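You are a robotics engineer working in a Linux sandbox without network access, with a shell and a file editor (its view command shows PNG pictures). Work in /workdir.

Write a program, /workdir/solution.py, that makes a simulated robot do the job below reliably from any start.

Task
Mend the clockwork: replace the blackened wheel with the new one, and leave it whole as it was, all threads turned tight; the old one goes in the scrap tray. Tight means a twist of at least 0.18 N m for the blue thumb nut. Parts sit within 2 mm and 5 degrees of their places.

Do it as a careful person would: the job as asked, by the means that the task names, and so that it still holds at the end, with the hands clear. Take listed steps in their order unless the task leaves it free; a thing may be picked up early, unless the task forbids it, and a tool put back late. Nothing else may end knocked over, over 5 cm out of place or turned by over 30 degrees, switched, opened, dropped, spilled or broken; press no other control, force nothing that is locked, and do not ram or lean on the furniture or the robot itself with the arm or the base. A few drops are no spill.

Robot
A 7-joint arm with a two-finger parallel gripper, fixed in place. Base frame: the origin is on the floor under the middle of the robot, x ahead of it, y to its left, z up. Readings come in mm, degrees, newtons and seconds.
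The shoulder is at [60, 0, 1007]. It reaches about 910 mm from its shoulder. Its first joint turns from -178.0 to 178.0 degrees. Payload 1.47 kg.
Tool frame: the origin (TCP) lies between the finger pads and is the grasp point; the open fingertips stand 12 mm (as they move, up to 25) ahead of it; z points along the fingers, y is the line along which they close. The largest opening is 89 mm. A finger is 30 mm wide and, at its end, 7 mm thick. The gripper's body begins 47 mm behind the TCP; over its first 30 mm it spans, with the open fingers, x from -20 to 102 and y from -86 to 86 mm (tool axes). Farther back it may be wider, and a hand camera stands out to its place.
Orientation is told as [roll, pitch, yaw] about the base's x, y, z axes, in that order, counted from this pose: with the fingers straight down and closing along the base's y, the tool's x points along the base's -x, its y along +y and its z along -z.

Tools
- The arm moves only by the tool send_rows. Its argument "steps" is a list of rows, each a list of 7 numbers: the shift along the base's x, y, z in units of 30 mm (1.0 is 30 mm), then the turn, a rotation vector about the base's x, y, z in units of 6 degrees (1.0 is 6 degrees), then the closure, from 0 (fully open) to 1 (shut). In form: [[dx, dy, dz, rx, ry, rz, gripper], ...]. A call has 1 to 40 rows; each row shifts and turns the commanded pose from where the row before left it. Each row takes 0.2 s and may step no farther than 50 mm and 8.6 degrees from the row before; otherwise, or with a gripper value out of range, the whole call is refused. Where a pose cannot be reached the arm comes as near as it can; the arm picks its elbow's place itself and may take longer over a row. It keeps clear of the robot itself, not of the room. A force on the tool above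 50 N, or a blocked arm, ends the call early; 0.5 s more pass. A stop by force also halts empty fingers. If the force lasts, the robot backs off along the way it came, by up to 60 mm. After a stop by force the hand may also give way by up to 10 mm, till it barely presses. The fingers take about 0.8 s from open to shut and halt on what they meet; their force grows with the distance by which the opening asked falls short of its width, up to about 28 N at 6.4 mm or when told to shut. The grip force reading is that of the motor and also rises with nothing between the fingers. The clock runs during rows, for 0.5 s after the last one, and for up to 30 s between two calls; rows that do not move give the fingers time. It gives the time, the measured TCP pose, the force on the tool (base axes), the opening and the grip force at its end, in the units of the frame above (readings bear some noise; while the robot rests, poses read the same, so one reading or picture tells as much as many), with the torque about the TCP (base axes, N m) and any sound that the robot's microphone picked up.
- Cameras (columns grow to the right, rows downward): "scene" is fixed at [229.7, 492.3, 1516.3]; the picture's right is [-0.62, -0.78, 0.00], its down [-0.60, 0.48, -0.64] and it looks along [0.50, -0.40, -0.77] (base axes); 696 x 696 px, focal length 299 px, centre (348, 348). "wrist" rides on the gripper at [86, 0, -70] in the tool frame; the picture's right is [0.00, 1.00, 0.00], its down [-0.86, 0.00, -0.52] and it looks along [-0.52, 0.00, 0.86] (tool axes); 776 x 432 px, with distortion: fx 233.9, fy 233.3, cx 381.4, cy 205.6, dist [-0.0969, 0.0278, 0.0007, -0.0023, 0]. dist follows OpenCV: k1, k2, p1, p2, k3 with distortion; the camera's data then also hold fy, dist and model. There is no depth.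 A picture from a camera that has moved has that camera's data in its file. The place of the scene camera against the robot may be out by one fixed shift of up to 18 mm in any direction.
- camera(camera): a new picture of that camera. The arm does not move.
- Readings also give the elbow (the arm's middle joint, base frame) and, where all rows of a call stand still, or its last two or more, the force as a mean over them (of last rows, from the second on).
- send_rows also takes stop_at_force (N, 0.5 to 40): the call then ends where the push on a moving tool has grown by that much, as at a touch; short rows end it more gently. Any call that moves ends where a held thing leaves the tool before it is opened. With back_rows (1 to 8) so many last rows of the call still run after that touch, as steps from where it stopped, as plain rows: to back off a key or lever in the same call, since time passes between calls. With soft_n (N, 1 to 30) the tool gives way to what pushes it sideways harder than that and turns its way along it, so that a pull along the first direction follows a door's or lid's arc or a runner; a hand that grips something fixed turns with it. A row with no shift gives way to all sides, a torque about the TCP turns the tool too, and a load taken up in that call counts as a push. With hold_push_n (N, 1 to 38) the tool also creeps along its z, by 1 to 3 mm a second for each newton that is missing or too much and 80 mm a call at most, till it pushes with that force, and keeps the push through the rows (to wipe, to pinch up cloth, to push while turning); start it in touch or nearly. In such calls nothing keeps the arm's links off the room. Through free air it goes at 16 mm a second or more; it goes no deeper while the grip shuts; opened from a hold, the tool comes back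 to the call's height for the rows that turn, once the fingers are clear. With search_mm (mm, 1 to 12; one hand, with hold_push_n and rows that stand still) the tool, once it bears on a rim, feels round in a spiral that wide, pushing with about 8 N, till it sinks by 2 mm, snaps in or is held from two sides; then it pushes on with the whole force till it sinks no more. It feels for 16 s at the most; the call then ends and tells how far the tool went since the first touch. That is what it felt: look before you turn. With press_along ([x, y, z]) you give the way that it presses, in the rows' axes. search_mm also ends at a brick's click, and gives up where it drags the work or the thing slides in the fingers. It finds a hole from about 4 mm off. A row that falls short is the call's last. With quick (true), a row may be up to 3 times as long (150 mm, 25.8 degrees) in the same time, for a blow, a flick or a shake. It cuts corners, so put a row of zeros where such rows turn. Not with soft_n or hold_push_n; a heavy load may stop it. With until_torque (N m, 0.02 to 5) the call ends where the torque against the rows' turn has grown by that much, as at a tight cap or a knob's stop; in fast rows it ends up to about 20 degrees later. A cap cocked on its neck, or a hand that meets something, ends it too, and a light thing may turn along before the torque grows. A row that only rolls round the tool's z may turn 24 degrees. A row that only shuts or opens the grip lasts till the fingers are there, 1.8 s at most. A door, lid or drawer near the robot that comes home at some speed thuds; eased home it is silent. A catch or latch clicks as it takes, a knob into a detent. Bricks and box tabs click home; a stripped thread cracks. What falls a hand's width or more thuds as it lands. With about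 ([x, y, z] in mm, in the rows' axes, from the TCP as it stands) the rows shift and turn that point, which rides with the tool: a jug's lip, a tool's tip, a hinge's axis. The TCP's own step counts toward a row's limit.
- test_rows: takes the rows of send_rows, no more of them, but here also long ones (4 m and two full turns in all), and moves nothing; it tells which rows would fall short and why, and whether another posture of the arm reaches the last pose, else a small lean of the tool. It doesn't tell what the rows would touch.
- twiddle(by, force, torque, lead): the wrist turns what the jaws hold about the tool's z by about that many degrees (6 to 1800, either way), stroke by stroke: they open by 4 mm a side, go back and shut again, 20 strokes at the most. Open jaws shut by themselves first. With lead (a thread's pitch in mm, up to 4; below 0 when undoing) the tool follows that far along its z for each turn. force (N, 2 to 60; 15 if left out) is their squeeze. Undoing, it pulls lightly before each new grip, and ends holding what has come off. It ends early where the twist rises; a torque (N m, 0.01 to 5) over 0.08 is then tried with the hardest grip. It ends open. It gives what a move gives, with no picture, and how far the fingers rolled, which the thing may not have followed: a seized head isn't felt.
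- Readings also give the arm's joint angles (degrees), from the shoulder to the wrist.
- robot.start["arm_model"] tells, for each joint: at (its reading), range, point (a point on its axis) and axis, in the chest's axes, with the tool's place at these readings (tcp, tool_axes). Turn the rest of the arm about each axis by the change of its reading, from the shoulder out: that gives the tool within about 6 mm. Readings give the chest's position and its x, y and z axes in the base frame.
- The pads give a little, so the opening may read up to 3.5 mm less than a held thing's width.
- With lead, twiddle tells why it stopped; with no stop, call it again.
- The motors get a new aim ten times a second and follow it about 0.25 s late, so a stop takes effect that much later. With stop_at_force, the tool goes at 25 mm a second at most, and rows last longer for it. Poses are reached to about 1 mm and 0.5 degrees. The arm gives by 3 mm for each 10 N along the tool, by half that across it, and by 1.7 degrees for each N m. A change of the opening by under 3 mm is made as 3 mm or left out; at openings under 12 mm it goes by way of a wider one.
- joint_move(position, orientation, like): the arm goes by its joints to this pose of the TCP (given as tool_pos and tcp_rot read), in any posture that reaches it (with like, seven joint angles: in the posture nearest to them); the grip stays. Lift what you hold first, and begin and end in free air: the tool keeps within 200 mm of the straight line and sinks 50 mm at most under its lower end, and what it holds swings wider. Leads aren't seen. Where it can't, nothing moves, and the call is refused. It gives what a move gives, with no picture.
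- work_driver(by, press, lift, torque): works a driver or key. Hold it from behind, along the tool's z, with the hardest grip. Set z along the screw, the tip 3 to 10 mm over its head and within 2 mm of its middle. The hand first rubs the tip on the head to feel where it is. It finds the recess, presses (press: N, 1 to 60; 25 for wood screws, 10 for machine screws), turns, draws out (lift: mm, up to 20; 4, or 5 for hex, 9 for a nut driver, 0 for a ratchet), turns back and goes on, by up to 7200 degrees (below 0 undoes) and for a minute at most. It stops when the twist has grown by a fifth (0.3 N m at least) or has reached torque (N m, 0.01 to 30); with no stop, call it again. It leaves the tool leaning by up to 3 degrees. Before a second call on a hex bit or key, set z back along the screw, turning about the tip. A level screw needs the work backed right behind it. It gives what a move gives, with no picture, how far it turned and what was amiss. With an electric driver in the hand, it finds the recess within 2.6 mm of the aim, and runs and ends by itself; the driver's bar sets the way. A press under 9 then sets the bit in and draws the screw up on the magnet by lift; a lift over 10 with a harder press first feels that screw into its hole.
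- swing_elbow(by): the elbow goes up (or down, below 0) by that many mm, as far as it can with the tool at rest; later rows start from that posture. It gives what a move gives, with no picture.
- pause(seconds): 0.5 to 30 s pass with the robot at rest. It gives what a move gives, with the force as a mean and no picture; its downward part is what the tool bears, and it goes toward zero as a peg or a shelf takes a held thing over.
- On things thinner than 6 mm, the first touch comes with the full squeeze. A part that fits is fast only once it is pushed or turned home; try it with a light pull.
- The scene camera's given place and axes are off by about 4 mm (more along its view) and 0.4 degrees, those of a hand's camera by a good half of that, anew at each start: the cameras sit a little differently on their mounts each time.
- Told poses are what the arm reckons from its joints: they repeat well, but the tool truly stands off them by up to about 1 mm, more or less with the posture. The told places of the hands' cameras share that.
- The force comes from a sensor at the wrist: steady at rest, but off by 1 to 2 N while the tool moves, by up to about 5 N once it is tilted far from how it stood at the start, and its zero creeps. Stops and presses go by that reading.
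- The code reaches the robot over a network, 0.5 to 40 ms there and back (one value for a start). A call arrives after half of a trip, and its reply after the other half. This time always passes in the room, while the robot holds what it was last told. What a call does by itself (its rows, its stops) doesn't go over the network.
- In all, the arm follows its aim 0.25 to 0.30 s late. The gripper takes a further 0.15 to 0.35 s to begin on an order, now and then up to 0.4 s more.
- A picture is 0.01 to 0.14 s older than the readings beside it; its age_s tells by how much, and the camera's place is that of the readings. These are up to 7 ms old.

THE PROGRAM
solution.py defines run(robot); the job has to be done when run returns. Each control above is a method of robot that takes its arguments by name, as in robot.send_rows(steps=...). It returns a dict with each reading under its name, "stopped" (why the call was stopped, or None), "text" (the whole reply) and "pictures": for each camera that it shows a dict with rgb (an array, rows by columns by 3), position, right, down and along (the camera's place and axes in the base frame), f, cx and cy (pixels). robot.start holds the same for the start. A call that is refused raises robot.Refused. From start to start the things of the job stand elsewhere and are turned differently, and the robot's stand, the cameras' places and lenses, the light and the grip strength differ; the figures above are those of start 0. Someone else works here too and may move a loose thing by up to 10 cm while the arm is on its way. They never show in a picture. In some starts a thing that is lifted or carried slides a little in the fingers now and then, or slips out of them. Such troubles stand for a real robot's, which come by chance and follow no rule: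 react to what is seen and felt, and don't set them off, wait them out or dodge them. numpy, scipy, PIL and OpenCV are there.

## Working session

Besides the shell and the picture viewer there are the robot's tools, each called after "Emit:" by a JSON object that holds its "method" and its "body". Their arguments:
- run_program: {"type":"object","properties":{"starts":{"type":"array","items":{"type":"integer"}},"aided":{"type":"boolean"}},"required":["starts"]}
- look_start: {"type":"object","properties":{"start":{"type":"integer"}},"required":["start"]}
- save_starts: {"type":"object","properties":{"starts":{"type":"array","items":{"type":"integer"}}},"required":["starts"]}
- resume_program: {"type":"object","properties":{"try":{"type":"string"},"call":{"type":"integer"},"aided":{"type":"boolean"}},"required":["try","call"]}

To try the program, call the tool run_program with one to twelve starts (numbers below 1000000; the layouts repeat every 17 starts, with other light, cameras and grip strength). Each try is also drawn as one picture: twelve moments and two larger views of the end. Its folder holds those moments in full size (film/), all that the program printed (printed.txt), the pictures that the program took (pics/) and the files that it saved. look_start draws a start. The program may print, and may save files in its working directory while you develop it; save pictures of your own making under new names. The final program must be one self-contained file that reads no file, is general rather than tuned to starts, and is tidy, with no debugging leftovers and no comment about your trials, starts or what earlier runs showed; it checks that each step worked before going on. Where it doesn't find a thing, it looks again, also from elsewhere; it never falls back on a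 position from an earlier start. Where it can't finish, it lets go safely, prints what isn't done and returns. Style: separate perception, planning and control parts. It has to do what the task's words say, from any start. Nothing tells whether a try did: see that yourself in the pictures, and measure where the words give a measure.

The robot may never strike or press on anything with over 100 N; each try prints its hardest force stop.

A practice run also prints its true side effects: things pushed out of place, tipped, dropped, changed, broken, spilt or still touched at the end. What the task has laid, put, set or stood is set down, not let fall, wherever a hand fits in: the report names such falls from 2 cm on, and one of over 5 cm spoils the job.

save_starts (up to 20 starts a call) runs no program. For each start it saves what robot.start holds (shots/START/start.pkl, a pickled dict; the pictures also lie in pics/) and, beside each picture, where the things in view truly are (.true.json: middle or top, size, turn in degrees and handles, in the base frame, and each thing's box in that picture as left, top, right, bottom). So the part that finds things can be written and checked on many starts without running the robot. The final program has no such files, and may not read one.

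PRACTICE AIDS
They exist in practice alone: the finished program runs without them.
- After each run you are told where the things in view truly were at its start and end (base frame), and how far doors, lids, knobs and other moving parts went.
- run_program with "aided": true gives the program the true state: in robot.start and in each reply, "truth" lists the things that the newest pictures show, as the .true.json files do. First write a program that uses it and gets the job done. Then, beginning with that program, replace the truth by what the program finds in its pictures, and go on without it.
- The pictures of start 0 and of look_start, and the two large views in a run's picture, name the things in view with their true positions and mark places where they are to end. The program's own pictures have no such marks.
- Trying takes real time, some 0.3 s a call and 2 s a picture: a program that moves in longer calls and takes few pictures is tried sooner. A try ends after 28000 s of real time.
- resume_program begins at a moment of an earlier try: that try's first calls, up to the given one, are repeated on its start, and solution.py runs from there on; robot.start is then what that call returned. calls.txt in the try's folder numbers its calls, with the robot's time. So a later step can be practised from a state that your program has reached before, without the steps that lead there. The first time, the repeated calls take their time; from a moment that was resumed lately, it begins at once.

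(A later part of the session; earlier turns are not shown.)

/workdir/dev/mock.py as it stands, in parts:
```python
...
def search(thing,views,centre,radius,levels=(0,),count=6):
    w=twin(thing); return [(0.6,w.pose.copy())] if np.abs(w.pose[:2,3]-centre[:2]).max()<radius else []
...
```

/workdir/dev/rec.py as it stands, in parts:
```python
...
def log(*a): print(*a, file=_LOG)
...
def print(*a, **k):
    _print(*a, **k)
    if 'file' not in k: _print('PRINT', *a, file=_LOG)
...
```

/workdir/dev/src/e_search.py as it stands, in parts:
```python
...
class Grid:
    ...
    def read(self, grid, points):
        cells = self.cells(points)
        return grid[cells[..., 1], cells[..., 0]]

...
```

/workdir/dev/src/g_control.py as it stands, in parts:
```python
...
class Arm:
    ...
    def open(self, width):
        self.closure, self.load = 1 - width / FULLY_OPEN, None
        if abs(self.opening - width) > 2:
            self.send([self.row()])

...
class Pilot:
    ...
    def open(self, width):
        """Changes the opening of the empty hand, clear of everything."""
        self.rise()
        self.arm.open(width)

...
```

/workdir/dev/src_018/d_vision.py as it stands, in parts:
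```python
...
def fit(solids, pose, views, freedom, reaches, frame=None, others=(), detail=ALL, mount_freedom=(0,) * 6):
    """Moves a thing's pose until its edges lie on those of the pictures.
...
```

Emit:
{"method": "run_program", "body": {"starts": [200,201,202,203,204,205,206,207,208,209,210,211], "aided": true}}

```text
start 200: the program ran to its end; ended at 1751 s after 1189 calls; force stops 0; side effects: none; picture: runs/019_start200/film.png
truly, at the start (base frame, mm): clockwork plate middle [735.0, 62.0, 817.0], turned -25.0 degrees; new wheel middle [562.0, 129.0, 795.0], turned 139.0 degrees; copper third wheel middle [722.0, 35.0, 821.0], turned -25.0 degrees; silver escape wheel middle [751.0, 21.0, 821.0], turned -25.0 degrees; brass bridge middle [722.0, 35.0, 841.0], turned -25.0 degrees; blue thumb nut middle [657.0, 65.0, 851.0], turned -25.0 degrees; blue thumb nut middle [788.0, 5.0, 851.0], turned -25.0 degrees; blackened wheel middle [693.0, 48.0, 821.0], turned -25.0 degrees; clock scrap top [410.0, 304.0, 784.0], turned -45.0 degrees
truly, at the end (base frame, mm): clockwork plate middle [735.0, 64.0, 817.0], turned -25.0 degrees; new wheel middle [694.0, 50.0, 821.0], turned 180.0 degrees; copper third wheel middle [723.0, 36.0, 821.0], turned -24.0 degrees; silver escape wheel middle [751.0, 23.0, 821.0], turned -24.0 degrees; brass bridge middle [722.0, 36.0, 841.0], turned -24.0 degrees; blue thumb nut middle [657.0, 66.0, 851.0], turned 21.0 degrees; blue thumb nut middle [788.0, 7.0, 851.0], turned 139.0 degrees; blackened wheel middle [411.0, 304.0, 799.0], turned -30.0 degrees; clock scrap top [410.0, 304.0, 784.0], turned -45.0 degrees; scrap tray middle [410.0, 304.0, 791.0], turned -45.0 degrees; flux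 remover pad middle [400.0, 470.0, 795.0], turned -45.0 degrees; suspect relay middle [619.0, 435.0, 790.0], turned -55.0 degrees; wheel stand middle [470.0, 202.0, 791.0], turned -135.0 degrees; relay middle [633.0, 364.0, 790.0], turned -30.0 degrees; faulty circuit board middle [516.0, 544.0, 790.0], turned -45.0 degrees; silicone mat middle [516.0, 544.0, 782.0], turned -45.0 degrees
truly, parts that move: parts meter test key slides from 0 (shut) to 3 (open) mm: -0 at the start, -0 to -0 on the way, -0 at the end; battery charger power switch slides from 0 (shut) to 12 (open) mm: 0 at the start, 0 to 0 on the way, 0 at the end; battery tester test key slides from 0 (shut) to 3 (open) mm: -0 at the start, -0 to -0 on the way, -0 at the end
Setback: the first thumb nut slipped out of the fingers (DEV).
Setback: the second thumb nut slipped out of the fingers (DEV).
Setback: the bridge slipped out of the fingers (DEV).
Setback: the silver wheel slipped out of the fingers (DEV).
Setback: the copper wheel slipped out of the fingers (DEV).
Setback: the new wheel slipped out of the fingers (DEV).
Setback: the copper wheel slipped out of the fingers (DEV).
Setback: a move fell short (out of reach).
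The first thumb nut took a twist of 0.32 N m.
Setback: the second thumb nut slipped out of the fingers (DEV).
Setback: the spot for the second thumb nut is not clear.
Setback: the spot for the second thumb nut is not clear.
The second thumb nut took a twist of 0.31 N m.
The clockwork is mended, and the blackened wheel lies in the scrap tray.

start 201: the program ran to its end; ended at 696 s after 554 calls; force stops 0; side effects: none; picture: runs/019_start201/film.png
truly, at the start (base frame, mm): clockwork plate middle [723.0, 154.0, 817.0], turned -94.0 degrees; new wheel middle [593.0, 350.0, 795.0], turned 165.0 degrees; copper third wheel middle [693.0, 156.0, 821.0], turned -94.0 degrees; silver escape wheel middle [690.0, 124.0, 821.0], turned -94.0 degrees; brass bridge middle [693.0, 156.0, 841.0], turned -94.0 degrees; blue thumb nut middle [698.0, 228.0, 851.0], turned -94.0 degrees; blue thumb nut middle [687.0, 84.0, 851.0], turned -94.0 degrees; blackened wheel middle [695.0, 188.0, 821.0], turned -94.0 degrees; clock scrap top [445.0, 410.0, 784.0], turned -45.0 degrees
truly, at the end (base frame, mm): clockwork plate middle [723.0, 154.0, 817.0], turned -94.0 degrees; new wheel middle [593.0, 350.0, 795.0], turned 165.0 degrees; copper third wheel middle [692.0, 156.0, 821.0], turned -92.0 degrees; silver escape wheel middle [690.0, 124.0, 821.0], turned -94.0 degrees; brass bridge middle [647.0, 222.0, 812.0], turned -49.0 degrees; blue thumb nut middle [603.0, 420.0, 786.0], turned 8.0 degrees; blue thumb nut middle [546.0, 435.0, 786.0], turned -106.0 degrees; blackened wheel middle [695.0, 188.0, 821.0], turned -97.0 degrees; clock scrap top [445.0, 410.0, 784.0], turned -45.0 degrees; wheel stand middle [506.0, 308.0, 791.0],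 turned -135.0 degrees; small motor middle [739.0, 371.0, 798.0], turned -45.0 degrees; scrap tray middle [445.0, 410.0, 791.0], turned -45.0 degrees; capacitor middle [718.0, 435.0, 795.0], turned -45.0 degrees; relay middle [668.0, 470.0, 790.0], turned -30.0 degrees; double-a battery middle [834.0, 311.0, 787.0], turned -45.0 degrees; double-a battery middle [870.0, 276.0, 787.0], turned -45.0 degrees
truly, parts that move: battery tester test key slides from 0 (shut) to 3 (open) mm: -0 at the start, -0 to -0 on the way, -0 at the end; parts meter test key slides from 0 (shut) to 3 (open) mm: -0 at the start, -0 to -0 on the way, -0 at the end
Setback: the bridge slipped out of the fingers (DEV).
Setback: the fingers missed the bridge.
Setback: the fingers missed the bridge.
Setback: the fingers missed the bridge.
Setback: the fingers missed the bridge.
Setback: the fingers missed the bridge.
Setback: the fingers missed the bridge.
Setback: the fingers missed the bridge.
Stopped: too many setbacks. Not done: take off the bridge; take off the silver wheel; take off the copper wheel; put the blackened wheel in the scrap tray; fit the new wheel; fit the copper wheel; fit the silver wheel; fit the bridge; fit the first thumb nut; fit the second thumb nut; leave the clockwork in its place; see that the blackened wheel lies in the scrap tray.

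start 202: the program ran to its end; ended at 597 s after 491 calls; force stops 0; side effects: none; picture: runs/019_start202/film.png
truly, at the start (base frame, mm): clockwork plate middle [698.0, 78.0, 817.0], turned -18.0 degrees; new wheel middle [634.0, 272.0, 795.0], turned -67.0 degrees; copper third wheel middle [688.0, 50.0, 821.0], turned -18.0 degrees; silver escape wheel middle [719.0, 39.0, 821.0], turned -18.0 degrees; brass bridge middle [688.0, 50.0, 841.0], turned -18.0 degrees; blue thumb nut middle [620.0, 72.0, 851.0], turned -18.0 degrees; blue thumb nut middle [757.0, 27.0, 851.0], turned -18.0 degrees; blackened wheel middle [658.0, 60.0, 821.0], turned -18.0 degrees; clock scrap top [481.0, 304.0, 784.0], turned -45.0 degrees; wheel stand middle [541.0, 202.0, 791.0], turned -135.0 degrees
truly, at the end (base frame, mm): clockwork plate middle [698.0, 78.0, 817.0], turned -18.0 degrees; new wheel middle [634.0, 272.0, 795.0], turned -67.0 degrees; copper third wheel middle [688.0, 49.0, 821.0], turned -18.0 degrees; silver escape wheel middle [718.0, 39.0, 821.0], turned -18.0 degrees; brass bridge middle [688.0, 48.0, 841.0], turned -18.0 degrees; blue thumb nut middle [644.0, 353.0, 786.0], turned 165.0 degrees; blue thumb nut middle [756.0, 59.0, 818.0], turned 20.0 degrees; blackened wheel middle [658.0, 59.0, 821.0], turned -18.0 degrees; clock scrap top [481.0, 304.0, 784.0], turned -45.0 degrees; wheel stand middle [541.0, 202.0, 791.0], turned -135.0 degrees; small motor middle [774.0, 265.0, 798.0], turned -45.0 degrees; scrap tray middle [481.0, 304.0, 791.0], turned -45.0 degrees; capacitor middle [753.0, 329.0, 795.0], turned -45.0 degrees; double-a battery middle [870.0, 205.0, 787.0], turned -45.0 degrees; relay middle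 [704.0, 364.0, 790.0], turned -30.0 degrees; double-a battery middle [905.0, 170.0, 787.0], turned -45.0 degrees
truly, parts that move: parts meter test key slides from 0 (shut) to 3 (open) mm: -0 at the start, -0 to -0 on the way, -0 at the end; battery tester test key slides from 0 (shut) to 3 (open) mm: -0 at the start, -0 to -0 on the way, -0 at the end
Setback: the first thumb nut slipped out of the fingers (DEV).
Setback: the second thumb nut slipped out of the fingers (DEV).
Setback: a move fell short (out of reach).
Setback: a move fell short (out of reach).
Setback: a move fell short (out of reach).
Setback: a move fell short (out of reach).
Setback: the fingers did not get down to the second thumb nut.
Setback: the fingers did not get down to the second thumb nut.
Setback: a move fell short (out of reach).
Stopped: too many setbacks. Not done: take off the second thumb nut; take off the bridge; take off the silver wheel; take off the copper wheel; put the blackened wheel in the scrap tray; fit the new wheel; fit the copper wheel; fit the silver wheel; fit the bridge; fit the first thumb nut; fit the second thumb nut; leave the clockwork in its place; see that the blackened wheel lies in the scrap tray.

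start 203: the program ran to its end; ended at 691 s after 549 calls; force stops 0; side effects: none; picture: runs/019_start203/film.png
truly, at the start (base frame, mm): clockwork plate middle [737.0, 178.0, 817.0], turned -14.0 degrees; new wheel middle [595.0, 394.0, 795.0], turned 20.0 degrees; copper third wheel middle [730.0, 149.0, 821.0], turned -14.0 degrees; silver escape wheel middle [761.0, 141.0, 821.0], turned -14.0 degrees; brass bridge middle [730.0, 149.0, 841.0], turned -14.0 degrees; blue thumb nut middle [660.0, 167.0, 851.0], turned -14.0 degrees; blue thumb nut middle [799.0, 131.0, 851.0], turned -14.0 degrees; blackened wheel middle [699.0, 157.0, 821.0], turned -14.0 degrees; clock scrap top [445.0, 410.0, 784.0], turned -45.0 degrees; wheel stand middle [506.0, 308.0, 791.0], turned -135.0 degrees
truly, at the end (base frame, mm): clockwork plate middle [674.0, 172.0, 817.0], turned -16.0 degrees; new wheel middle [595.0, 394.0, 795.0], turned 20.0 degrees; copper third wheel middle [666.0, 143.0, 821.0], turned -16.0 degrees; silver escape wheel middle [696.0, 134.0, 821.0], turned -15.0 degrees; brass bridge middle [667.0, 144.0, 841.0], turned -16.0 degrees; blue thumb nut middle [590.0, 319.0, 786.0], turned 117.0 degrees; blue thumb nut middle [718.0, 156.0, 825.0], turned -9.0 degrees; blackened wheel middle [635.0, 152.0, 821.0], turned -16.0 degrees; clock scrap top [445.0, 410.0, 784.0], turned -45.0 degrees; wheel stand middle [506.0, 308.0, 791.0], turned -135.0 degrees; small motor middle [739.0, 371.0, 798.0], turned -45.0 degrees; double-a battery middle [834.0, 311.0, 787.0], turned -45.0 degrees; scrap tray middle [445.0, 410.0, 791.0], turned -45.0 degrees; double-a battery middle [870.0, 276.0, 787.0], turned -45.0 degrees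; capacitor middle [718.0, 435.0, 795.0], turned -45.0 degrees; double-a battery middle [905.0, 240.0, 787.0], turned -45.0 degrees
truly, parts that move: parts meter test key slides from 0 (shut) to 3 (open) mm: -0 at the start, -0 to -0 on the way, -0 at the end; battery tester test key slides from 0 (shut) to 3 (open) mm: -0 at the start, -0 to -0 on the way, -0 at the end; battery charger power switch slides from 0 (shut) to 12 (open) mm: 0 at the start, 0 to 0 on the way, 0 at the end
Setback: the first thumb nut slipped out of the fingers (DEV).
Setback: the second thumb nut slipped out of the fingers (DEV).
Setback: the fingers did not get down to the second thumb nut.
Setback: the fingers did not get down to the second thumb nut.
Setback: the fingers did not get down to the second thumb nut.
Setback: the fingers did not get down to the second thumb nut.
Setback: the fingers did not get down to the second thumb nut.
Setback: the fingers did not get down to the second thumb nut.
Setback: the fingers did not get down to the second thumb nut.
Stopped: too many setbacks. Not done: take off the second thumb nut; take off the bridge; take off the silver wheel; take off the copper wheel; put the blackened wheel in the scrap tray; fit the new wheel; fit the copper wheel; fit the silver wheel; fit the bridge; fit the first thumb nut; fit the second thumb nut; leave the clockwork in its place; see that the blackened wheel lies in the scrap tray.

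start 204: the program ran to its end; ended at 831 s after 622 calls; force stops 0; side effects: clock third on the floor; picture: runs/019_start204/film.png
truly, at the start (base frame, mm): clockwork plate middle [636.0, 194.0, 817.0], turned -51.0 degrees; new wheel middle [541.0, 354.0, 795.0], turned 154.0 degrees; copper third wheel middle [612.0, 175.0, 821.0], turned -51.0 degrees; silver escape wheel middle [633.0, 150.0, 821.0], turned -51.0 degrees; brass bridge middle [612.0, 175.0, 841.0], turned -51.0 degrees; blue thumb nut middle [567.0, 231.0, 851.0], turned -51.0 degrees; blue thumb nut middle [658.0, 119.0, 851.0], turned -51.0 degrees; blackened wheel middle [592.0, 200.0, 821.0], turned -51.0 degrees; clock scrap top [375.0, 410.0, 784.0], turned -45.0 degrees; wheel stand middle [435.0, 308.0, 791.0], turned -135.0 degrees
truly, at the end (base frame, mm): clockwork plate middle [626.0, 207.0, 817.0], turned -51.0 degrees; new wheel middle [583.0, 212.0, 821.0], turned 160.0 degrees; copper third wheel middle [-196.0, 415.0, 15.0], turned 26.0 degrees; silver escape wheel middle [587.0, 402.0, 795.0], turned -179.0 degrees; brass bridge middle [676.0, 307.0, 784.0], turned -40.0 degrees; blue thumb nut middle [499.0, 411.0, 786.0], turned -89.0 degrees; blue thumb nut middle [446.0, 449.0, 792.0], turned -90.0 degrees; blackened wheel middle [374.0, 410.0, 799.0], turned -14.0 degrees; clock scrap top [375.0, 410.0, 784.0], turned -45.0 degrees; wheel stand middle [435.0, 308.0, 791.0], turned -135.0 degrees; small motor middle [668.0, 371.0, 798.0], turned -45.0 degrees; double-a battery middle [763.0, 311.0, 787.0], turned -45.0 degrees; double-a battery middle [799.0, 276.0, 787.0], turned -45.0 degrees; double-a battery middle [834.0,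 240.0, 787.0], turned -45.0 degrees; capacitor middle [647.0, 435.0, 795.0], turned -45.0 degrees; relay middle [597.0, 470.0, 790.0], turned -30.0 degrees
truly, parts that move: parts meter test key slides from 0 (shut) to 3 (open) mm: -0 at the start, -0 to -0 on the way, -0 at the end; battery tester test key slides from 0 (shut) to 3 (open) mm: -0 at the start, -0 to -0 on the way, -0 at the end; battery charger power switch slides from 0 (shut) to 12 (open) mm: 0 at the start, 0 to 0 on the way, 0 at the end; repair bench left top drawer slides from 0 (shut) to 384 (open) mm: 0 at the start, 0 to 0 on the way, 0 at the end
Setback: the clockwork did not slide all the way.
Setback: the second thumb nut slipped out of the fingers (DEV).
Setback: the bridge slipped out of the fingers (DEV).
Setback: the silver wheel slipped out of the fingers (DEV).
Setback: the copper wheel slipped out of the fingers (DEV).
Setback: the new wheel is not where it was.
Setback: the copper wheel slipped out of the fingers (DEV).
Stopped: DEV on the floor. Not done: fit the copper wheel; fit the silver wheel; fit the bridge; fit the first thumb nut; fit the second thumb nut; leave the clockwork in its place; see that the blackened wheel lies in the scrap tray.

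start 205: the program ran to its end; ended at 782 s after 572 calls; force stops 0; side effects: none; picture: runs/019_start205/film.png
truly, at the start (base frame, mm): clockwork plate middle [673.0, 173.0, 817.0], turned -9.0 degrees; new wheel middle [498.0, 222.0, 795.0], turned 27.0 degrees; copper third wheel middle [669.0, 144.0, 821.0], turned -9.0 degrees; silver escape wheel middle [700.0, 139.0, 821.0], turned -9.0 degrees; brass bridge middle [669.0, 144.0, 841.0], turned -9.0 degrees; blue thumb nut middle [597.0, 155.0, 851.0], turned -9.0 degrees; blue thumb nut middle [740.0, 133.0, 851.0], turned -9.0 degrees; blackened wheel middle [637.0, 149.0, 821.0], turned -9.0 degrees; clock scrap top [375.0, 410.0, 784.0], turned -45.0 degrees; wheel stand middle [435.0, 308.0, 791.0], turned -135.0 degrees; scrap tray middle [375.0, 410.0, 791.0], turned -45.0 degrees
truly, at the end (base frame, mm): clockwork plate middle [670.0, 171.0, 817.0], turned -8.0 degrees; new wheel middle [498.0, 222.0, 795.0], turned 27.0 degrees; copper third wheel middle [666.0, 140.0, 821.0], turned -16.0 degrees; silver escape wheel middle [697.0, 136.0, 821.0], turned -7.0 degrees; brass bridge middle [664.0, 168.0, 823.0], turned 2.0 degrees; blue thumb nut middle [533.0, 366.0, 786.0], turned 1.0 degrees; blue thumb nut middle [548.0, 422.0, 786.0], turned -30.0 degrees; blackened wheel middle [634.0, 146.0, 821.0], turned -8.0 degrees; clock scrap top [375.0, 410.0, 784.0], turned -45.0 degrees; wheel stand middle [435.0, 308.0, 791.0], turned -135.0 degrees; small motor middle [668.0, 371.0, 798.0], turned -45.0 degrees; double-a battery middle [763.0, 311.0, 787.0], turned -45.0 degrees; double-a battery middle [799.0, 276.0, 787.0], turned -45.0 degrees; double-a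 battery middle [834.0, 240.0, 787.0], turned -45.0 degrees; capacitor middle [647.0, 435.0, 795.0], turned -45.0 degrees; relay middle [597.0, 470.0, 790.0], turned -30.0 degrees
truly, parts that move: parts meter test key slides from 0 (shut) to 3 (open) mm: -0 at the start, -0 to -0 on the way, -0 at the end; battery tester test key slides from 0 (shut) to 3 (open) mm: -0 at the start, -0 to -0 on the way, -0 at the end; battery charger power switch slides from 0 (shut) to 12 (open) mm: 0 at the start, 0 to 0 on the way, 0 at the end
Setback: the first thumb nut slipped out of the fingers.
Setback: the bridge slipped out of the fingers (DEV).
Setback: the bridge is not where it was.
Setback: the fingers missed the bridge.
Setback: the fingers did not get down to the bridge.
Setback: the fingers missed the bridge.
Setback: the bridge is not where it was.
Setback: the fingers missed the bridge.
Setback: the bridge is not where it was.
Stopped: too many setbacks. Not done: take off the bridge; take off the silver wheel; take off the copper wheel; put the blackened wheel in the scrap tray; fit the new wheel; fit the copper wheel; fit the silver wheel; fit the bridge; fit the first thumb nut; fit the second thumb nut; leave the clockwork in its place; see that the blackened wheel lies in the scrap tray.

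start 206: the program ran to its end; ended at 754 s after 557 calls; force stops 0; side effects: none; picture: runs/019_start206/film.png
truly, at the start (base frame, mm): clockwork plate middle [757.0, 102.0, 817.0], turned -26.0 degrees; new wheel middle [573.0, 186.0, 805.0], turned 180.0 degrees; copper third wheel middle [743.0, 75.0, 821.0], turned -26.0 degrees; silver escape wheel middle [772.0, 61.0, 821.0], turned -26.0 degrees; brass bridge middle [743.0, 75.0, 841.0], turned -26.0 degrees; blue thumb nut middle [679.0, 107.0, 851.0], turned -26.0 degrees; blue thumb nut middle [808.0, 43.0, 851.0], turned -26.0 degrees; blackened wheel middle [715.0, 89.0, 821.0], turned -26.0 degrees; clock scrap top [516.0, 340.0, 784.0], turned -45.0 degrees; sponge middle [350.0, 492.0, 796.0], turned -25.0 degrees; scrap tray middle [516.0, 340.0, 791.0], turned -45.0 degrees; flux remover pad middle [505.0, 506.0, 795.0], turned -45.0 degrees; solder reel middle [463.0, 619.0, 794.0], turned -45.0 degrees; wheel stand middle [570.0, 213.0, 791.0], turned -143.0 degrees
truly, at the end (base frame, mm): clockwork plate middle [691.0, 106.0, 817.0], turned -27.0 degrees; copper third wheel middle [686.0, 292.0, 795.0], turned -45.0 degrees; silver escape wheel middle [391.0, 343.0, 795.0], turned 140.0 degrees; brass bridge middle [716.0, 212.0, 784.0], turned -30.0 degrees; blue thumb nut middle [620.0, 301.0, 786.0], turned -49.0 degrees; blue thumb nut middle [581.0, 397.0, 786.0], turned 28.0 degrees; blackened wheel middle [517.0, 339.0, 799.0], turned -29.0 degrees; clock scrap top [516.0, 340.0, 784.0], turned -45.0 degrees; wheel stand middle [570.0, 213.0, 791.0], turned -143.0 degrees; scrap tray middle [516.0, 340.0, 791.0], turned -45.0 degrees; small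 motor middle [810.0, 301.0, 798.0], turned -45.0 degrees; capacitor middle [788.0, 364.0, 795.0], turned -45.0 degrees; double-a battery middle [905.0, 240.0, 787.0], turned -45.0 degrees; relay middle [739.0, 400.0, 790.0], turned -30.0 degrees
truly, parts that move: battery tester test key slides from 0 (shut) to 3 (open) mm: -0 at the start, -0 to -0 on the way, -0 at the end; parts meter test key slides from 0 (shut) to 3 (open) mm: -0 at the start, -0 to -0 on the way, -0 at the end; repair bench left top drawer slides from 0 (shut) to 384 (open) mm: 0 at the start, 0 to 0 on the way, 0 at the end
Setback: the second thumb nut slipped out of the fingers (DEV).
Setback: the bridge slipped out of the fingers (DEV).
Setback: the silver wheel slipped out of the fingers (DEV).
Setback: the blackened wheel slipped out of the fingers (DEV).
Setback: the new wheel slipped out of the fingers (DEV).
Stopped: DEV on the floor. Not done: fit the new wheel; fit the copper wheel; fit the silver wheel; fit the bridge; fit the first thumb nut; fit the second thumb nut; leave the clockwork in its place; see that the blackened wheel lies in the scrap tray.

start 207: the program ran to its end; ended at 1504 s after 1124 calls; force stops 0; side effects: none; picture: runs/019_start207/film.png
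truly, at the start (base frame, mm): clockwork plate middle [602.0, 26.0, 817.0], turned -13.0 degrees; new wheel middle [523.0, 254.0, 795.0], turned -180.0 degrees; copper third wheel middle [595.0, -4.0, 821.0], turned -13.0 degrees; silver escape wheel middle [626.0, -11.0, 821.0], turned -13.0 degrees; brass bridge middle [595.0, -4.0, 841.0], turned -13.0 degrees; blue thumb nut middle [525.0, 13.0, 851.0], turned -13.0 degrees; blue thumb nut middle [665.0, -20.0, 851.0], turned -13.0 degrees; blackened wheel middle [564.0, 4.0, 821.0], turned -13.0 degrees; clock scrap top [339.0, 304.0, 784.0], turned -45.0 degrees; wheel stand middle [399.0, 202.0, 791.0], turned -135.0 degrees; scrap tray middle [339.0, 304.0, 791.0], turned -45.0 degrees; small motor middle [633.0, 265.0, 798.0], turned -45.0 degrees; relay middle [562.0, 364.0, 790.0], turned -30.0 degrees; capacitor middle [612.0, 329.0, 795.0], turned -45.0 degrees; flux remover pad middle [329.0, 470.0, 795.0], turned -45.0 degrees
truly, at the end (base frame, mm): clockwork plate middle [605.0, 24.0, 817.0], turned -13.0 degrees; new wheel middle [567.0, 2.0, 821.0], turned -106.0 degrees; copper third wheel middle [597.0, -6.0, 821.0], turned 1.0 degrees; silver escape wheel middle [629.0, -13.0, 821.0], turned -43.0 degrees; brass bridge middle [597.0, -6.0, 841.0], turned -14.0 degrees; blue thumb nut middle [528.0, 11.0, 851.0], turned 49.0 degrees; blue thumb nut middle [668.0, -22.0, 851.0], turned 128.0 degrees; blackened wheel middle [340.0, 305.0, 799.0], turned -28.0 degrees; clock scrap top [340.0, 304.0, 784.0], turned -45.0 degrees; flux remover pad middle [329.0, 470.0, 795.0], turned -45.0 degrees; scrap tray middle [340.0, 304.0, 791.0], turned -45.0 degrees; suspect relay middle [548.0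, 435.0, 790.0], turned -55.0 degrees; faulty circuit board middle [445.0, 545.0, 790.0], turned -45.0 degrees; silicone mat middle [445.0, 545.0, 782.0], turned -45.0 degrees; relay middle [562.0, 364.0, 790.0], turned -30.0 degrees; solder reel middle [286.0, 583.0, 794.0], turned -45.0 degrees
truly, parts that move: battery tester test key slides from 0 (shut) to 3 (open) mm: -0 at the start, -0 to -0 on the way, -0 at the end; parts meter test key slides from 0 (shut) to 3 (open) mm: -0 at the start, -0 to -0 on the way, -0 at the end; battery charger power switch slides from 0 (shut) to 12 (open) mm: 0 at the start, 0 to 0 on the way, 0 at the end; uv box start key slides from 0 (shut) to 3 (open) mm: -0 at the start, -0 to -0 on the way, -0 at the end
Setback: the bridge slipped out of the fingers (DEV).
Setback: the silver wheel slipped out of the fingers (DEV).
Setback: the spot for the silver wheel is not clear.
Setback: the copper wheel slipped out of the fingers (DEV).
Setback: the new wheel slipped out of the fingers (DEV).
Setback: the silver wheel slipped out of the fingers (DEV).
Setback: the bridge slipped out of the fingers (DEV).
Setback: the first thumb nut slipped out of the fingers (DEV).
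The first thumb nut took a twist of 0.31 N m.
The second thumb nut took a twist of 0.34 N m.
The clockwork is mended, and the blackened wheel lies in the scrap tray.

start 208: the program ran to its end; ended at 1566 s after 1181 calls; force stops 0; side effects: none; picture: runs/019_start208/film.png
truly, at the start (base frame, mm): clockwork plate middle [590.0, 141.0, 817.0], turned -26.0 degrees; new wheel middle [482.0, 262.0, 795.0], turned 131.0 degrees; copper third wheel middle [577.0, 114.0, 821.0], turned -26.0 degrees; silver escape wheel middle [606.0, 100.0, 821.0], turned -26.0 degrees; brass bridge middle [577.0, 114.0, 841.0], turned -26.0 degrees; blue thumb nut middle [512.0, 145.0, 851.0], turned -26.0 degrees; blue thumb nut middle [642.0, 83.0, 851.0], turned -26.0 degrees; blackened wheel middle [548.0, 128.0, 821.0], turned -26.0 degrees; clock scrap top [339.0, 375.0, 784.0], turned -45.0 degrees
truly, at the end (base frame, mm): clockwork plate middle [586.0, 140.0, 817.0], turned -26.0 degrees; new wheel middle [544.0, 128.0, 821.0], turned -159.0 degrees; copper third wheel middle [573.0, 114.0, 821.0], turned -58.0 degrees; silver escape wheel middle [602.0, 100.0, 821.0], turned -70.0 degrees; brass bridge middle [573.0, 114.0, 841.0], turned -26.0 degrees; blue thumb nut middle [509.0, 145.0, 851.0], turned 95.0 degrees; blue thumb nut middle [638.0, 82.0, 851.0], turned 52.0 degrees; blackened wheel middle [341.0, 375.0, 799.0], turned -15.0 degrees; clock scrap top [339.0, 375.0, 784.0], turned -45.0 degrees; flux remover pad middle [329.0, 541.0, 795.0], turned -45.0 degrees; scrap tray middle [339.0, 375.0, 791.0], turned -45.0 degrees; wheel stand middle [400.0, 272.0, 791.0], turned -135.0 degrees; suspect relay middle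 [548.0, 506.0, 790.0], turned -55.0 degrees; faulty circuit board middle [445.0, 615.0, 790.0], turned -45.0 degrees; relay middle [562.0, 435.0, 790.0], turned -30.0 degrees; silicone mat middle [445.0, 615.0, 782.0], turned -45.0 degrees
truly, parts that move: battery tester test key slides from 0 (shut) to 3 (open) mm: -0 at the start, -0 to -0 on the way, -0 at the end; battery charger power switch slides from 0 (shut) to 12 (open) mm: 0 at the start, 0 to 0 on the way, 0 at the end; parts meter test key slides from 0 (shut) to 3 (open) mm: -0 at the start, -0 to -0 on the way, -0 at the end; repair bench left top drawer slides from 0 (shut) to 384 (open) mm: 0 at the start, 0 to 0 on the way, 0 at the end; uv box start key slides from 0 (shut) to 3 (open) mm: -0 at the start, -0 to -0 on the way, -0 at the end
Setback: the second thumb nut slipped out of the fingers (DEV).
Setback: the silver wheel slipped out of the fingers (DEV).
Setback: the copper wheel slipped out of the fingers (DEV).
Setback: the new wheel slipped out of the fingers (DEV).
Setback: the copper wheel slipped out of the fingers (DEV).
Setback: the fingers did not get down to the copper wheel.
Setback: the fingers did not get down to the copper wheel.
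Setback: the spot for the copper wheel is not clear.
Setback: the bridge slipped out of the fingers (DEV).
The first thumb nut took a twist of 0.31 N m.
Setback: the second thumb nut slipped out of the fingers (DEV).
The second thumb nut took a twist of 0.34 N m.
The clockwork is mended, and the blackened wheel lies in the scrap tray.

start 209: the program ran to its end; ended at 1155 s after 923 calls; force stops 0; side effects: none; picture: runs/019_start209/film.png
truly, at the start (base frame, mm): clockwork plate middle [758.0, 122.0, 817.0], turned -51.0 degrees; new wheel middle [617.0, 94.0, 795.0], turned 125.0 degrees; copper third wheel middle [735.0, 103.0, 821.0], turned -51.0 degrees; silver escape wheel middle [755.0, 78.0, 821.0], turned -51.0 degrees; brass bridge middle [735.0, 103.0, 841.0], turned -51.0 degrees; blue thumb nut middle [690.0, 159.0, 851.0], turned -51.0 degrees; blue thumb nut middle [781.0, 47.0, 851.0], turned -51.0 degrees; blackened wheel middle [715.0, 128.0, 821.0], turned -51.0 degrees; clock scrap top [481.0, 304.0, 784.0], turned -45.0 degrees; wheel stand middle [541.0, 202.0, 791.0], turned -135.0 degrees; scrap tray middle [481.0, 304.0, 791.0], turned -45.0 degrees; sponge middle [315.0, 456.0, 796.0], turned -25.0 degrees
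truly, at the end (base frame, mm): clockwork plate middle [735.0, 112.0, 817.0], turned -63.0 degrees; new wheel middle [694.0, 127.0, 821.0], turned 121.0 degrees; copper third wheel middle [708.0, 99.0, 821.0], turned -63.0 degrees; silver escape wheel middle [701.0, 172.0, 823.0], turned -9.0 degrees; brass bridge middle [529.0, 413.0, 804.0], turned -51.0 degrees; blue thumb nut middle [636.0, 347.0, 786.0], turned 57.0 degrees; blue thumb nut middle [583.0, 262.0, 786.0], turned 15.0 degrees; blackened wheel middle [483.0, 304.0, 799.0], turned -120.0 degrees; clock scrap top [481.0, 304.0, 784.0], turned -45.0 degrees; wheel stand middle [541.0, 202.0, 791.0], turned -135.0 degrees; scrap tray middle [481.0, 304.0, 791.0], turned -45.0 degrees; small motor middle [774.0, 265.0, 798.0], turned -45.0 degrees; capacitor middle [753.0, 329.0, 795.0], turned -45.0 degrees; relay middle [704.0, 364.0, 790.0], turned -30.0 degrees; double-a battery middle [870.0, 205.0, 787.0], turned -45.0 degrees; suspect relay middle [689.0, 435.0, 790.0], turned -55.0 degrees
truly, parts that move: parts meter test key slides from 0 (shut) to 3 (open) mm: -0 at the start, -0 to -0 on the way, -0 at the end; battery tester test key slides from 0 (shut) to 3 (open) mm: -0 at the start, -0 to -0 on the way, -0 at the end; repair bench left top drawer slides from 0 (shut) to 384 (open) mm: 0 at the start, 0 to 0 on the way, 0 at the end
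Setback: the second thumb nut slipped out of the fingers (DEV).
Setback: the bridge slipped out of the fingers (DEV).
Setback: the blackened wheel slipped out of the fingers (DEV).
Setback: the copper wheel slipped out of the fingers (DEV).
Setback: the silver wheel slipped out of the fingers (DEV).
Setback: the fingers did not get down to the silver wheel.
Setback: the fingers did not get down to the silver wheel.
Setback: the fingers did not get down to the silver wheel.
Setback: the fingers did not get down to the silver wheel.
Setback: the fingers did not get down to the silver wheel.
Setback: the fingers did not get down to the silver wheel.
Setback: the fingers did not get down to the silver wheel.
Stopped: too many setbacks. Not done: fit the silver wheel; fit the bridge; fit the first thumb nut; fit the second thumb nut; leave the clockwork in its place; see that the blackened wheel lies in the scrap tray.

start 210: the program ran to its end; ended at 503 s after 586 calls; force stops 0; side effects: none; picture: runs/019_start210/film.png
truly, at the start (base frame, mm): clockwork plate middle [629.0, 172.0, 817.0], turned -94.0 degrees; new wheel middle [518.0, 304.0, 795.0], turned 33.0 degrees; copper third wheel middle [599.0, 175.0, 821.0], turned -94.0 degrees; silver escape wheel middle [596.0, 143.0, 821.0], turned -94.0 degrees; brass bridge middle [599.0, 175.0, 841.0], turned -94.0 degrees; blue thumb nut middle [604.0, 246.0, 851.0], turned -94.0 degrees; blue thumb nut middle [593.0, 103.0, 851.0], turned -94.0 degrees; blackened wheel middle [601.0, 206.0, 821.0], turned -94.0 degrees; clock scrap top [375.0, 410.0, 784.0], turned -45.0 degrees
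truly, at the end (base frame, mm): clockwork plate middle [629.0, 172.0, 817.0], turned -94.0 degrees; new wheel middle [518.0, 304.0, 795.0], turned 33.0 degrees; copper third wheel middle [599.0, 175.0, 821.0], turned -94.0 degrees; silver escape wheel middle [596.0, 143.0, 821.0], turned -94.0 degrees; brass bridge middle [599.0, 175.0, 841.0], turned -94.0 degrees; blue thumb nut middle [654.0, 343.0, 792.0], turned 22.0 degrees; blue thumb nut middle [593.0, 103.0, 851.0], turned -94.0 degrees; blackened wheel middle [601.0, 206.0, 821.0], turned -94.0 degrees; clock scrap top [375.0, 410.0, 784.0], turned -45.0 degrees; wheel stand middle [435.0, 308.0, 791.0], turned -135.0 degrees; small motor middle [669.0, 374.0, 798.0], turned -45.0 degrees; capacitor middle [647.0, 435.0, 795.0], turned -45.0 degrees; relay middle [597.0, 470.0, 790.0], turned -30.0 degrees; scrap tray middle [375.0, 410.0, 791.0], turned -45.0 degrees; double-a battery middle [763.0, 311.0, 787.0], turned -45.0 degrees; double-a battery middle [799.0, 276.0, 787.0], turned -45.0 degrees
truly, parts that move: battery tester test key slides from 0 (shut) to 3 (open) mm: -0 at the start, -0 to -0 on the way, -0 at the end; parts meter test key slides from 0 (shut) to 3 (open) mm: -0 at the start, -0 to -0 on the way, -0 at the end; battery charger power switch slides from 0 (shut) to 12 (open) mm: 0 at the start, 0 to 0 on the way, 0 at the end
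Setback: the first thumb nut slipped out of the fingers (DEV).
Setback: the fingers did not get down to the first thumb nut.
Setback: the fingers did not get down to the first thumb nut.
Setback: the fingers did not get down to the first thumb nut.
Setback: the fingers did not get down to the first thumb nut.
Setback: the fingers did not get down to the first thumb nut.
Setback: the fingers did not get down to the first thumb nut.
Setback: the fingers did not get down to the first thumb nut.
Stopped: too many setbacks. Not done: take off the first thumb nut; take off the second thumb nut; take off the bridge; take off the silver wheel; take off the copper wheel; put the blackened wheel in the scrap tray; fit the new wheel; fit the copper wheel; fit the silver wheel; fit the bridge; fit the first thumb nut; fit the second thumb nut; leave the clockwork in its place; see that the blackened wheel lies in the scrap tray.

start 211: the program ran to its end; ended at 765 s after 552 calls; force stops 0; side effects: none; picture: runs/019_start211/film.png
truly, at the start (base frame, mm): clockwork plate middle [714.0, 115.0, 817.0], turned -76.0 degrees; new wheel middle [525.0, 157.0, 795.0], turned 37.0 degrees; copper third wheel middle [684.0, 108.0, 821.0], turned -76.0 degrees; silver escape wheel middle [692.0, 77.0, 821.0], turned -76.0 degrees; brass bridge middle [684.0, 108.0, 841.0], turned -76.0 degrees; blue thumb nut middle [667.0, 178.0, 851.0], turned -76.0 degrees; blue thumb nut middle [701.0, 38.0, 851.0], turned -76.0 degrees; blackened wheel middle [677.0, 140.0, 821.0], turned -76.0 degrees; clock scrap top [445.0, 339.0, 784.0], turned -45.0 degrees
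truly, at the end (base frame, mm): clockwork plate middle [713.0, 115.0, 817.0], turned -76.0 degrees; new wheel middle [525.0, 157.0, 795.0], turned 37.0 degrees; copper third wheel middle [684.0, 108.0, 821.0], turned -76.0 degrees; silver escape wheel middle [651.0, 241.0, 796.0], turned 105.0 degrees; brass bridge middle [637.0, 270.0, 784.0], turned -20.0 degrees; blue thumb nut middle [604.0, 341.0, 786.0], turned -117.0 degrees; blue thumb nut middle [548.0, 364.0, 786.0], turned 42.0 degrees; blackened wheel middle [677.0, 139.0, 821.0], turned -76.0 degrees; clock scrap top [445.0, 339.0, 784.0], turned -45.0 degrees; wheel stand middle [506.0, 237.0, 791.0], turned -135.0 degrees; scrap tray middle [445.0, 339.0, 791.0], turned -45.0 degrees; small motor middle [739.0, 301.0, 798.0], turned -45.0 degrees; capacitor middle [718.0, 364.0, 795.0], turned -45.0 degrees; relay middle [668.0, 400.0, 790.0], turned -30.0 degrees; double-a battery middle [834.0, 240.0, 787.0], turned -45.0 degrees; suspect relay middle [654.0, 470.0, 790.0], turned -55.0 degrees
truly, parts that move: parts meter test key slides from 0 (shut) to 3 (open) mm: -0 at the start, -0 to -0 on the way, -0 at the end; battery tester test key slides from 0 (shut) to 3 (open) mm: -0 at the start, -0 to -0 on the way, -0 at the end
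Setback: the bridge slipped out of the fingers (DEV).
Setback: the silver wheel slipped out of the fingers (DEV).
Setback: the fingers did not get down to the silver wheel.
Setback: the fingers did not get down to the silver wheel.
Setback: the fingers did not get down to the silver wheel.
Setback: the fingers did not get down to the silver wheel.
Setback: the fingers did not get down to the silver wheel.
Setback: the fingers did not get down to the silver wheel.
Setback: the fingers did not get down to the silver wheel.
Stopped: too many setbacks. Not done: take off the silver wheel; take off the copper wheel; put the blackened wheel in the scrap tray; fit the new wheel; fit the copper wheel; fit the silver wheel; fit the bridge; fit the first thumb nut; fit the second thumb nut; leave the clockwork in its place; see that the blackened wheel lies in the scrap tray.
```

```bash
cd /workdir
cat > dev/t30.py <<'E'
import glob,re,sys
for f in sorted(glob.glob('/workdir/runs/%s_start*/log.txt'%sys.argv[1])):
    L=open(f).read().split('\n'); step=''
    for i,l in enumerate(L):
        if l.startswith('STEP'): step=l[5:]
        if 'slipped out' in l and l.startswith('PRINT'):
            t=fit=''; nset=0; nfind=0
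            for x in L[i+1:]:
                if x.startswith('STEP'): break
                nset+='Setback' in x
                if x.startswith('DEV truth'):
                    nfind+=1
                    if not t: m=re.search(r"'centre': (\[[^]]*\]).*'tilt': (\d+).*expected (\[.*\])",x); c,e=eval(m[1]),eval(m[3]); t='z%d tilt %s d%.0f'%(c[2]-780,m[2],((c[0]-e[0])**2+(c[1]-e[1])**2)**.5)
                if x.startswith('DEV fit') and not fit: fit=x[8:12]+' '+re.search(r'local (\[[^]]*\])',x)[1]
            nxt=next((x for x in L[i:] if x.startswith('STEP') or 'Stopped' in x),'')
            print(f.split('/')[-2][9:], i, step[:20].ljust(20), t.ljust(20), fit.ljust(24), 'FAIL' if 'Stopped' in nxt else 'ok', nset, nfind)
E
python dev/t30.py 019
```

```text
200 140 park first thumb nut z6 tilt 180 d58      0.70 [-158.   52.    6.] ok 0 1
200 298 park second thumb nu                                               ok 0 0
200 364 park bridge                                                        ok 0 0
200 446 park silver wheel                                                  ok 0 0
200 525 park copper wheel                                                  ok 0 0
200 623 install new wheel                                                  ok 0 0
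200 705 install copper wheel                                               ok 0 0
200 1133 install second thumb z47 tilt 68 d32      0.63 [39. 27. 48.]       ok 2 1
201 237 park bridge          z32 tilt 97 d29      0.51 [-59. -51.  32.]    FAIL 7 7
202 116 park first thumb nut z6 tilt 0 d38        0.89 [-119.   32.    6.] ok 0 1
202 261 park second thumb nu z38 tilt 145 d26     0.26 [61. 34. 38.]       FAIL 7 7
203 138 park first thumb nut z6 tilt 0 d23        0.88 [-119.  151.    6.] ok 0 1
203 312 park second thumb nu z45 tilt 25 d33      0.62 [46. 29. 46.]       FAIL 7 7
204 236 park second thumb nu z12 tilt 90 d9       0.63 [-301.   43.   13.] ok 0 1
204 350 park bridge          z51 tilt 10 d31      0.65 [-13.  37.  52.]    ok 0 1
204 426 park silver wheel    z15 tilt 53 d77      0.43 [-131.   17.   15.] ok 0 1
204 501 park copper wheel    z68 tilt 0 d37       0.49 [-9. -0. 69.]       ok 0 1
204 684 install copper wheel z-765 tilt 137 d821                           FAIL 0 1
205 155 park first thumb nut z6 tilt 0 d21        0.67 [-119.  110.    6.] ok 0 1
205 319 park bridge          z45 tilt 118 d26     0.45 [-1. 31. 46.]       FAIL 7 7
206 228 park second thumb nu z6 tilt 0 d33        0.87 [-104.  140.    6.] ok 0 1
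206 305 park bridge          z4 tilt 0 d68        0.60 [ 11. 142.   4.]    ok 0 1
206 386 park silver wheel    z46 tilt 121 d37     0.43 [39. 34. 46.]       ok 0 2
206 525 scrap blackened whee z41 tilt 0 d44                                ok 0 1
206 607 install new wheel    z-719 tilt 0 d703                             FAIL 0 1
207 255 park bridge          z43 tilt 13 d21      0.73 [-3. 26. 43.]       ok 0 1
207 327 park silver wheel    z47 tilt 105 d30     0.42 [28. 34. 47.]       ok 1 2
207 452 park copper wheel    z41 tilt 0 d30       0.59 [66. 31. 41.]       ok 0 1
207 560 install new wheel    z41 tilt 0 d47       0.61 [-74.  84.  41.]    ok 0 1
207 674 install silver wheel z15 tilt 52 d58      0.46 [-74. 109.  15.]    ok 0 2
207 847 install bridge       z4 tilt 0 d81        0.70 [ 12. 127.   4.]    ok 0 1
207 961 install first thumb  z32 tilt 0 d44       0.79 [62. 91. 32.]       ok 0 1
208 217 park second thumb nu z6 tilt 180 d162     0.66 [ 45. 188.   5.]    ok 0 2
208 358 park silver wheel    z15 tilt 0 d13       0.73 [-100.  153.   15.] ok 0 1
208 435 park copper wheel    z41 tilt 0 d39       0.64 [70. 50. 41.]       ok 0 1
208 539 install new wheel    z67 tilt 24 d23      0.51 [-47.  17.  67.]    ok 0 1
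208 629 install copper wheel z15 tilt 136 d95     0.51 [133.   7.  15.]    ok 3 4
208 957 install bridge       z4 tilt 0 d97        0.66 [ 24. 163.   4.]    ok 0 1
208 1179 install second thumb z6 tilt 0 d74        0.85 [-35. 132.   6.]    ok 0 1
209 241 park second thumb nu z71 tilt 0 d32       0.72 [46. -2. 71.]       ok 0 1
209 319 park bridge          z4 tilt 180 d37      0.60 [-166.   -2.    4.] ok 0 2
209 490 scrap blackened whee z40 tilt 131 d38     0.63 [-48. -24.  40.]    ok 0 2
209 657 install copper wheel z15 tilt 0 d42       0.61 [-146.  -12.   15.] ok 0 1
209 744 install silver wheel z43 tilt 65 d47      0.35 [-69.  28.  43.]    FAIL 7 7
210 118 park first thumb nut z12 tilt 90 d100     0.54 [-173.   40.   12.] FAIL 7 7
211 236 park bridge          z79 tilt 0 d33       0.69 [-15.  -1.  79.]    ok 0 1
211 317 park silver wheel    z16 tilt 146 d25     0.66 [-138.   -2.   16.] FAIL 7 7
```

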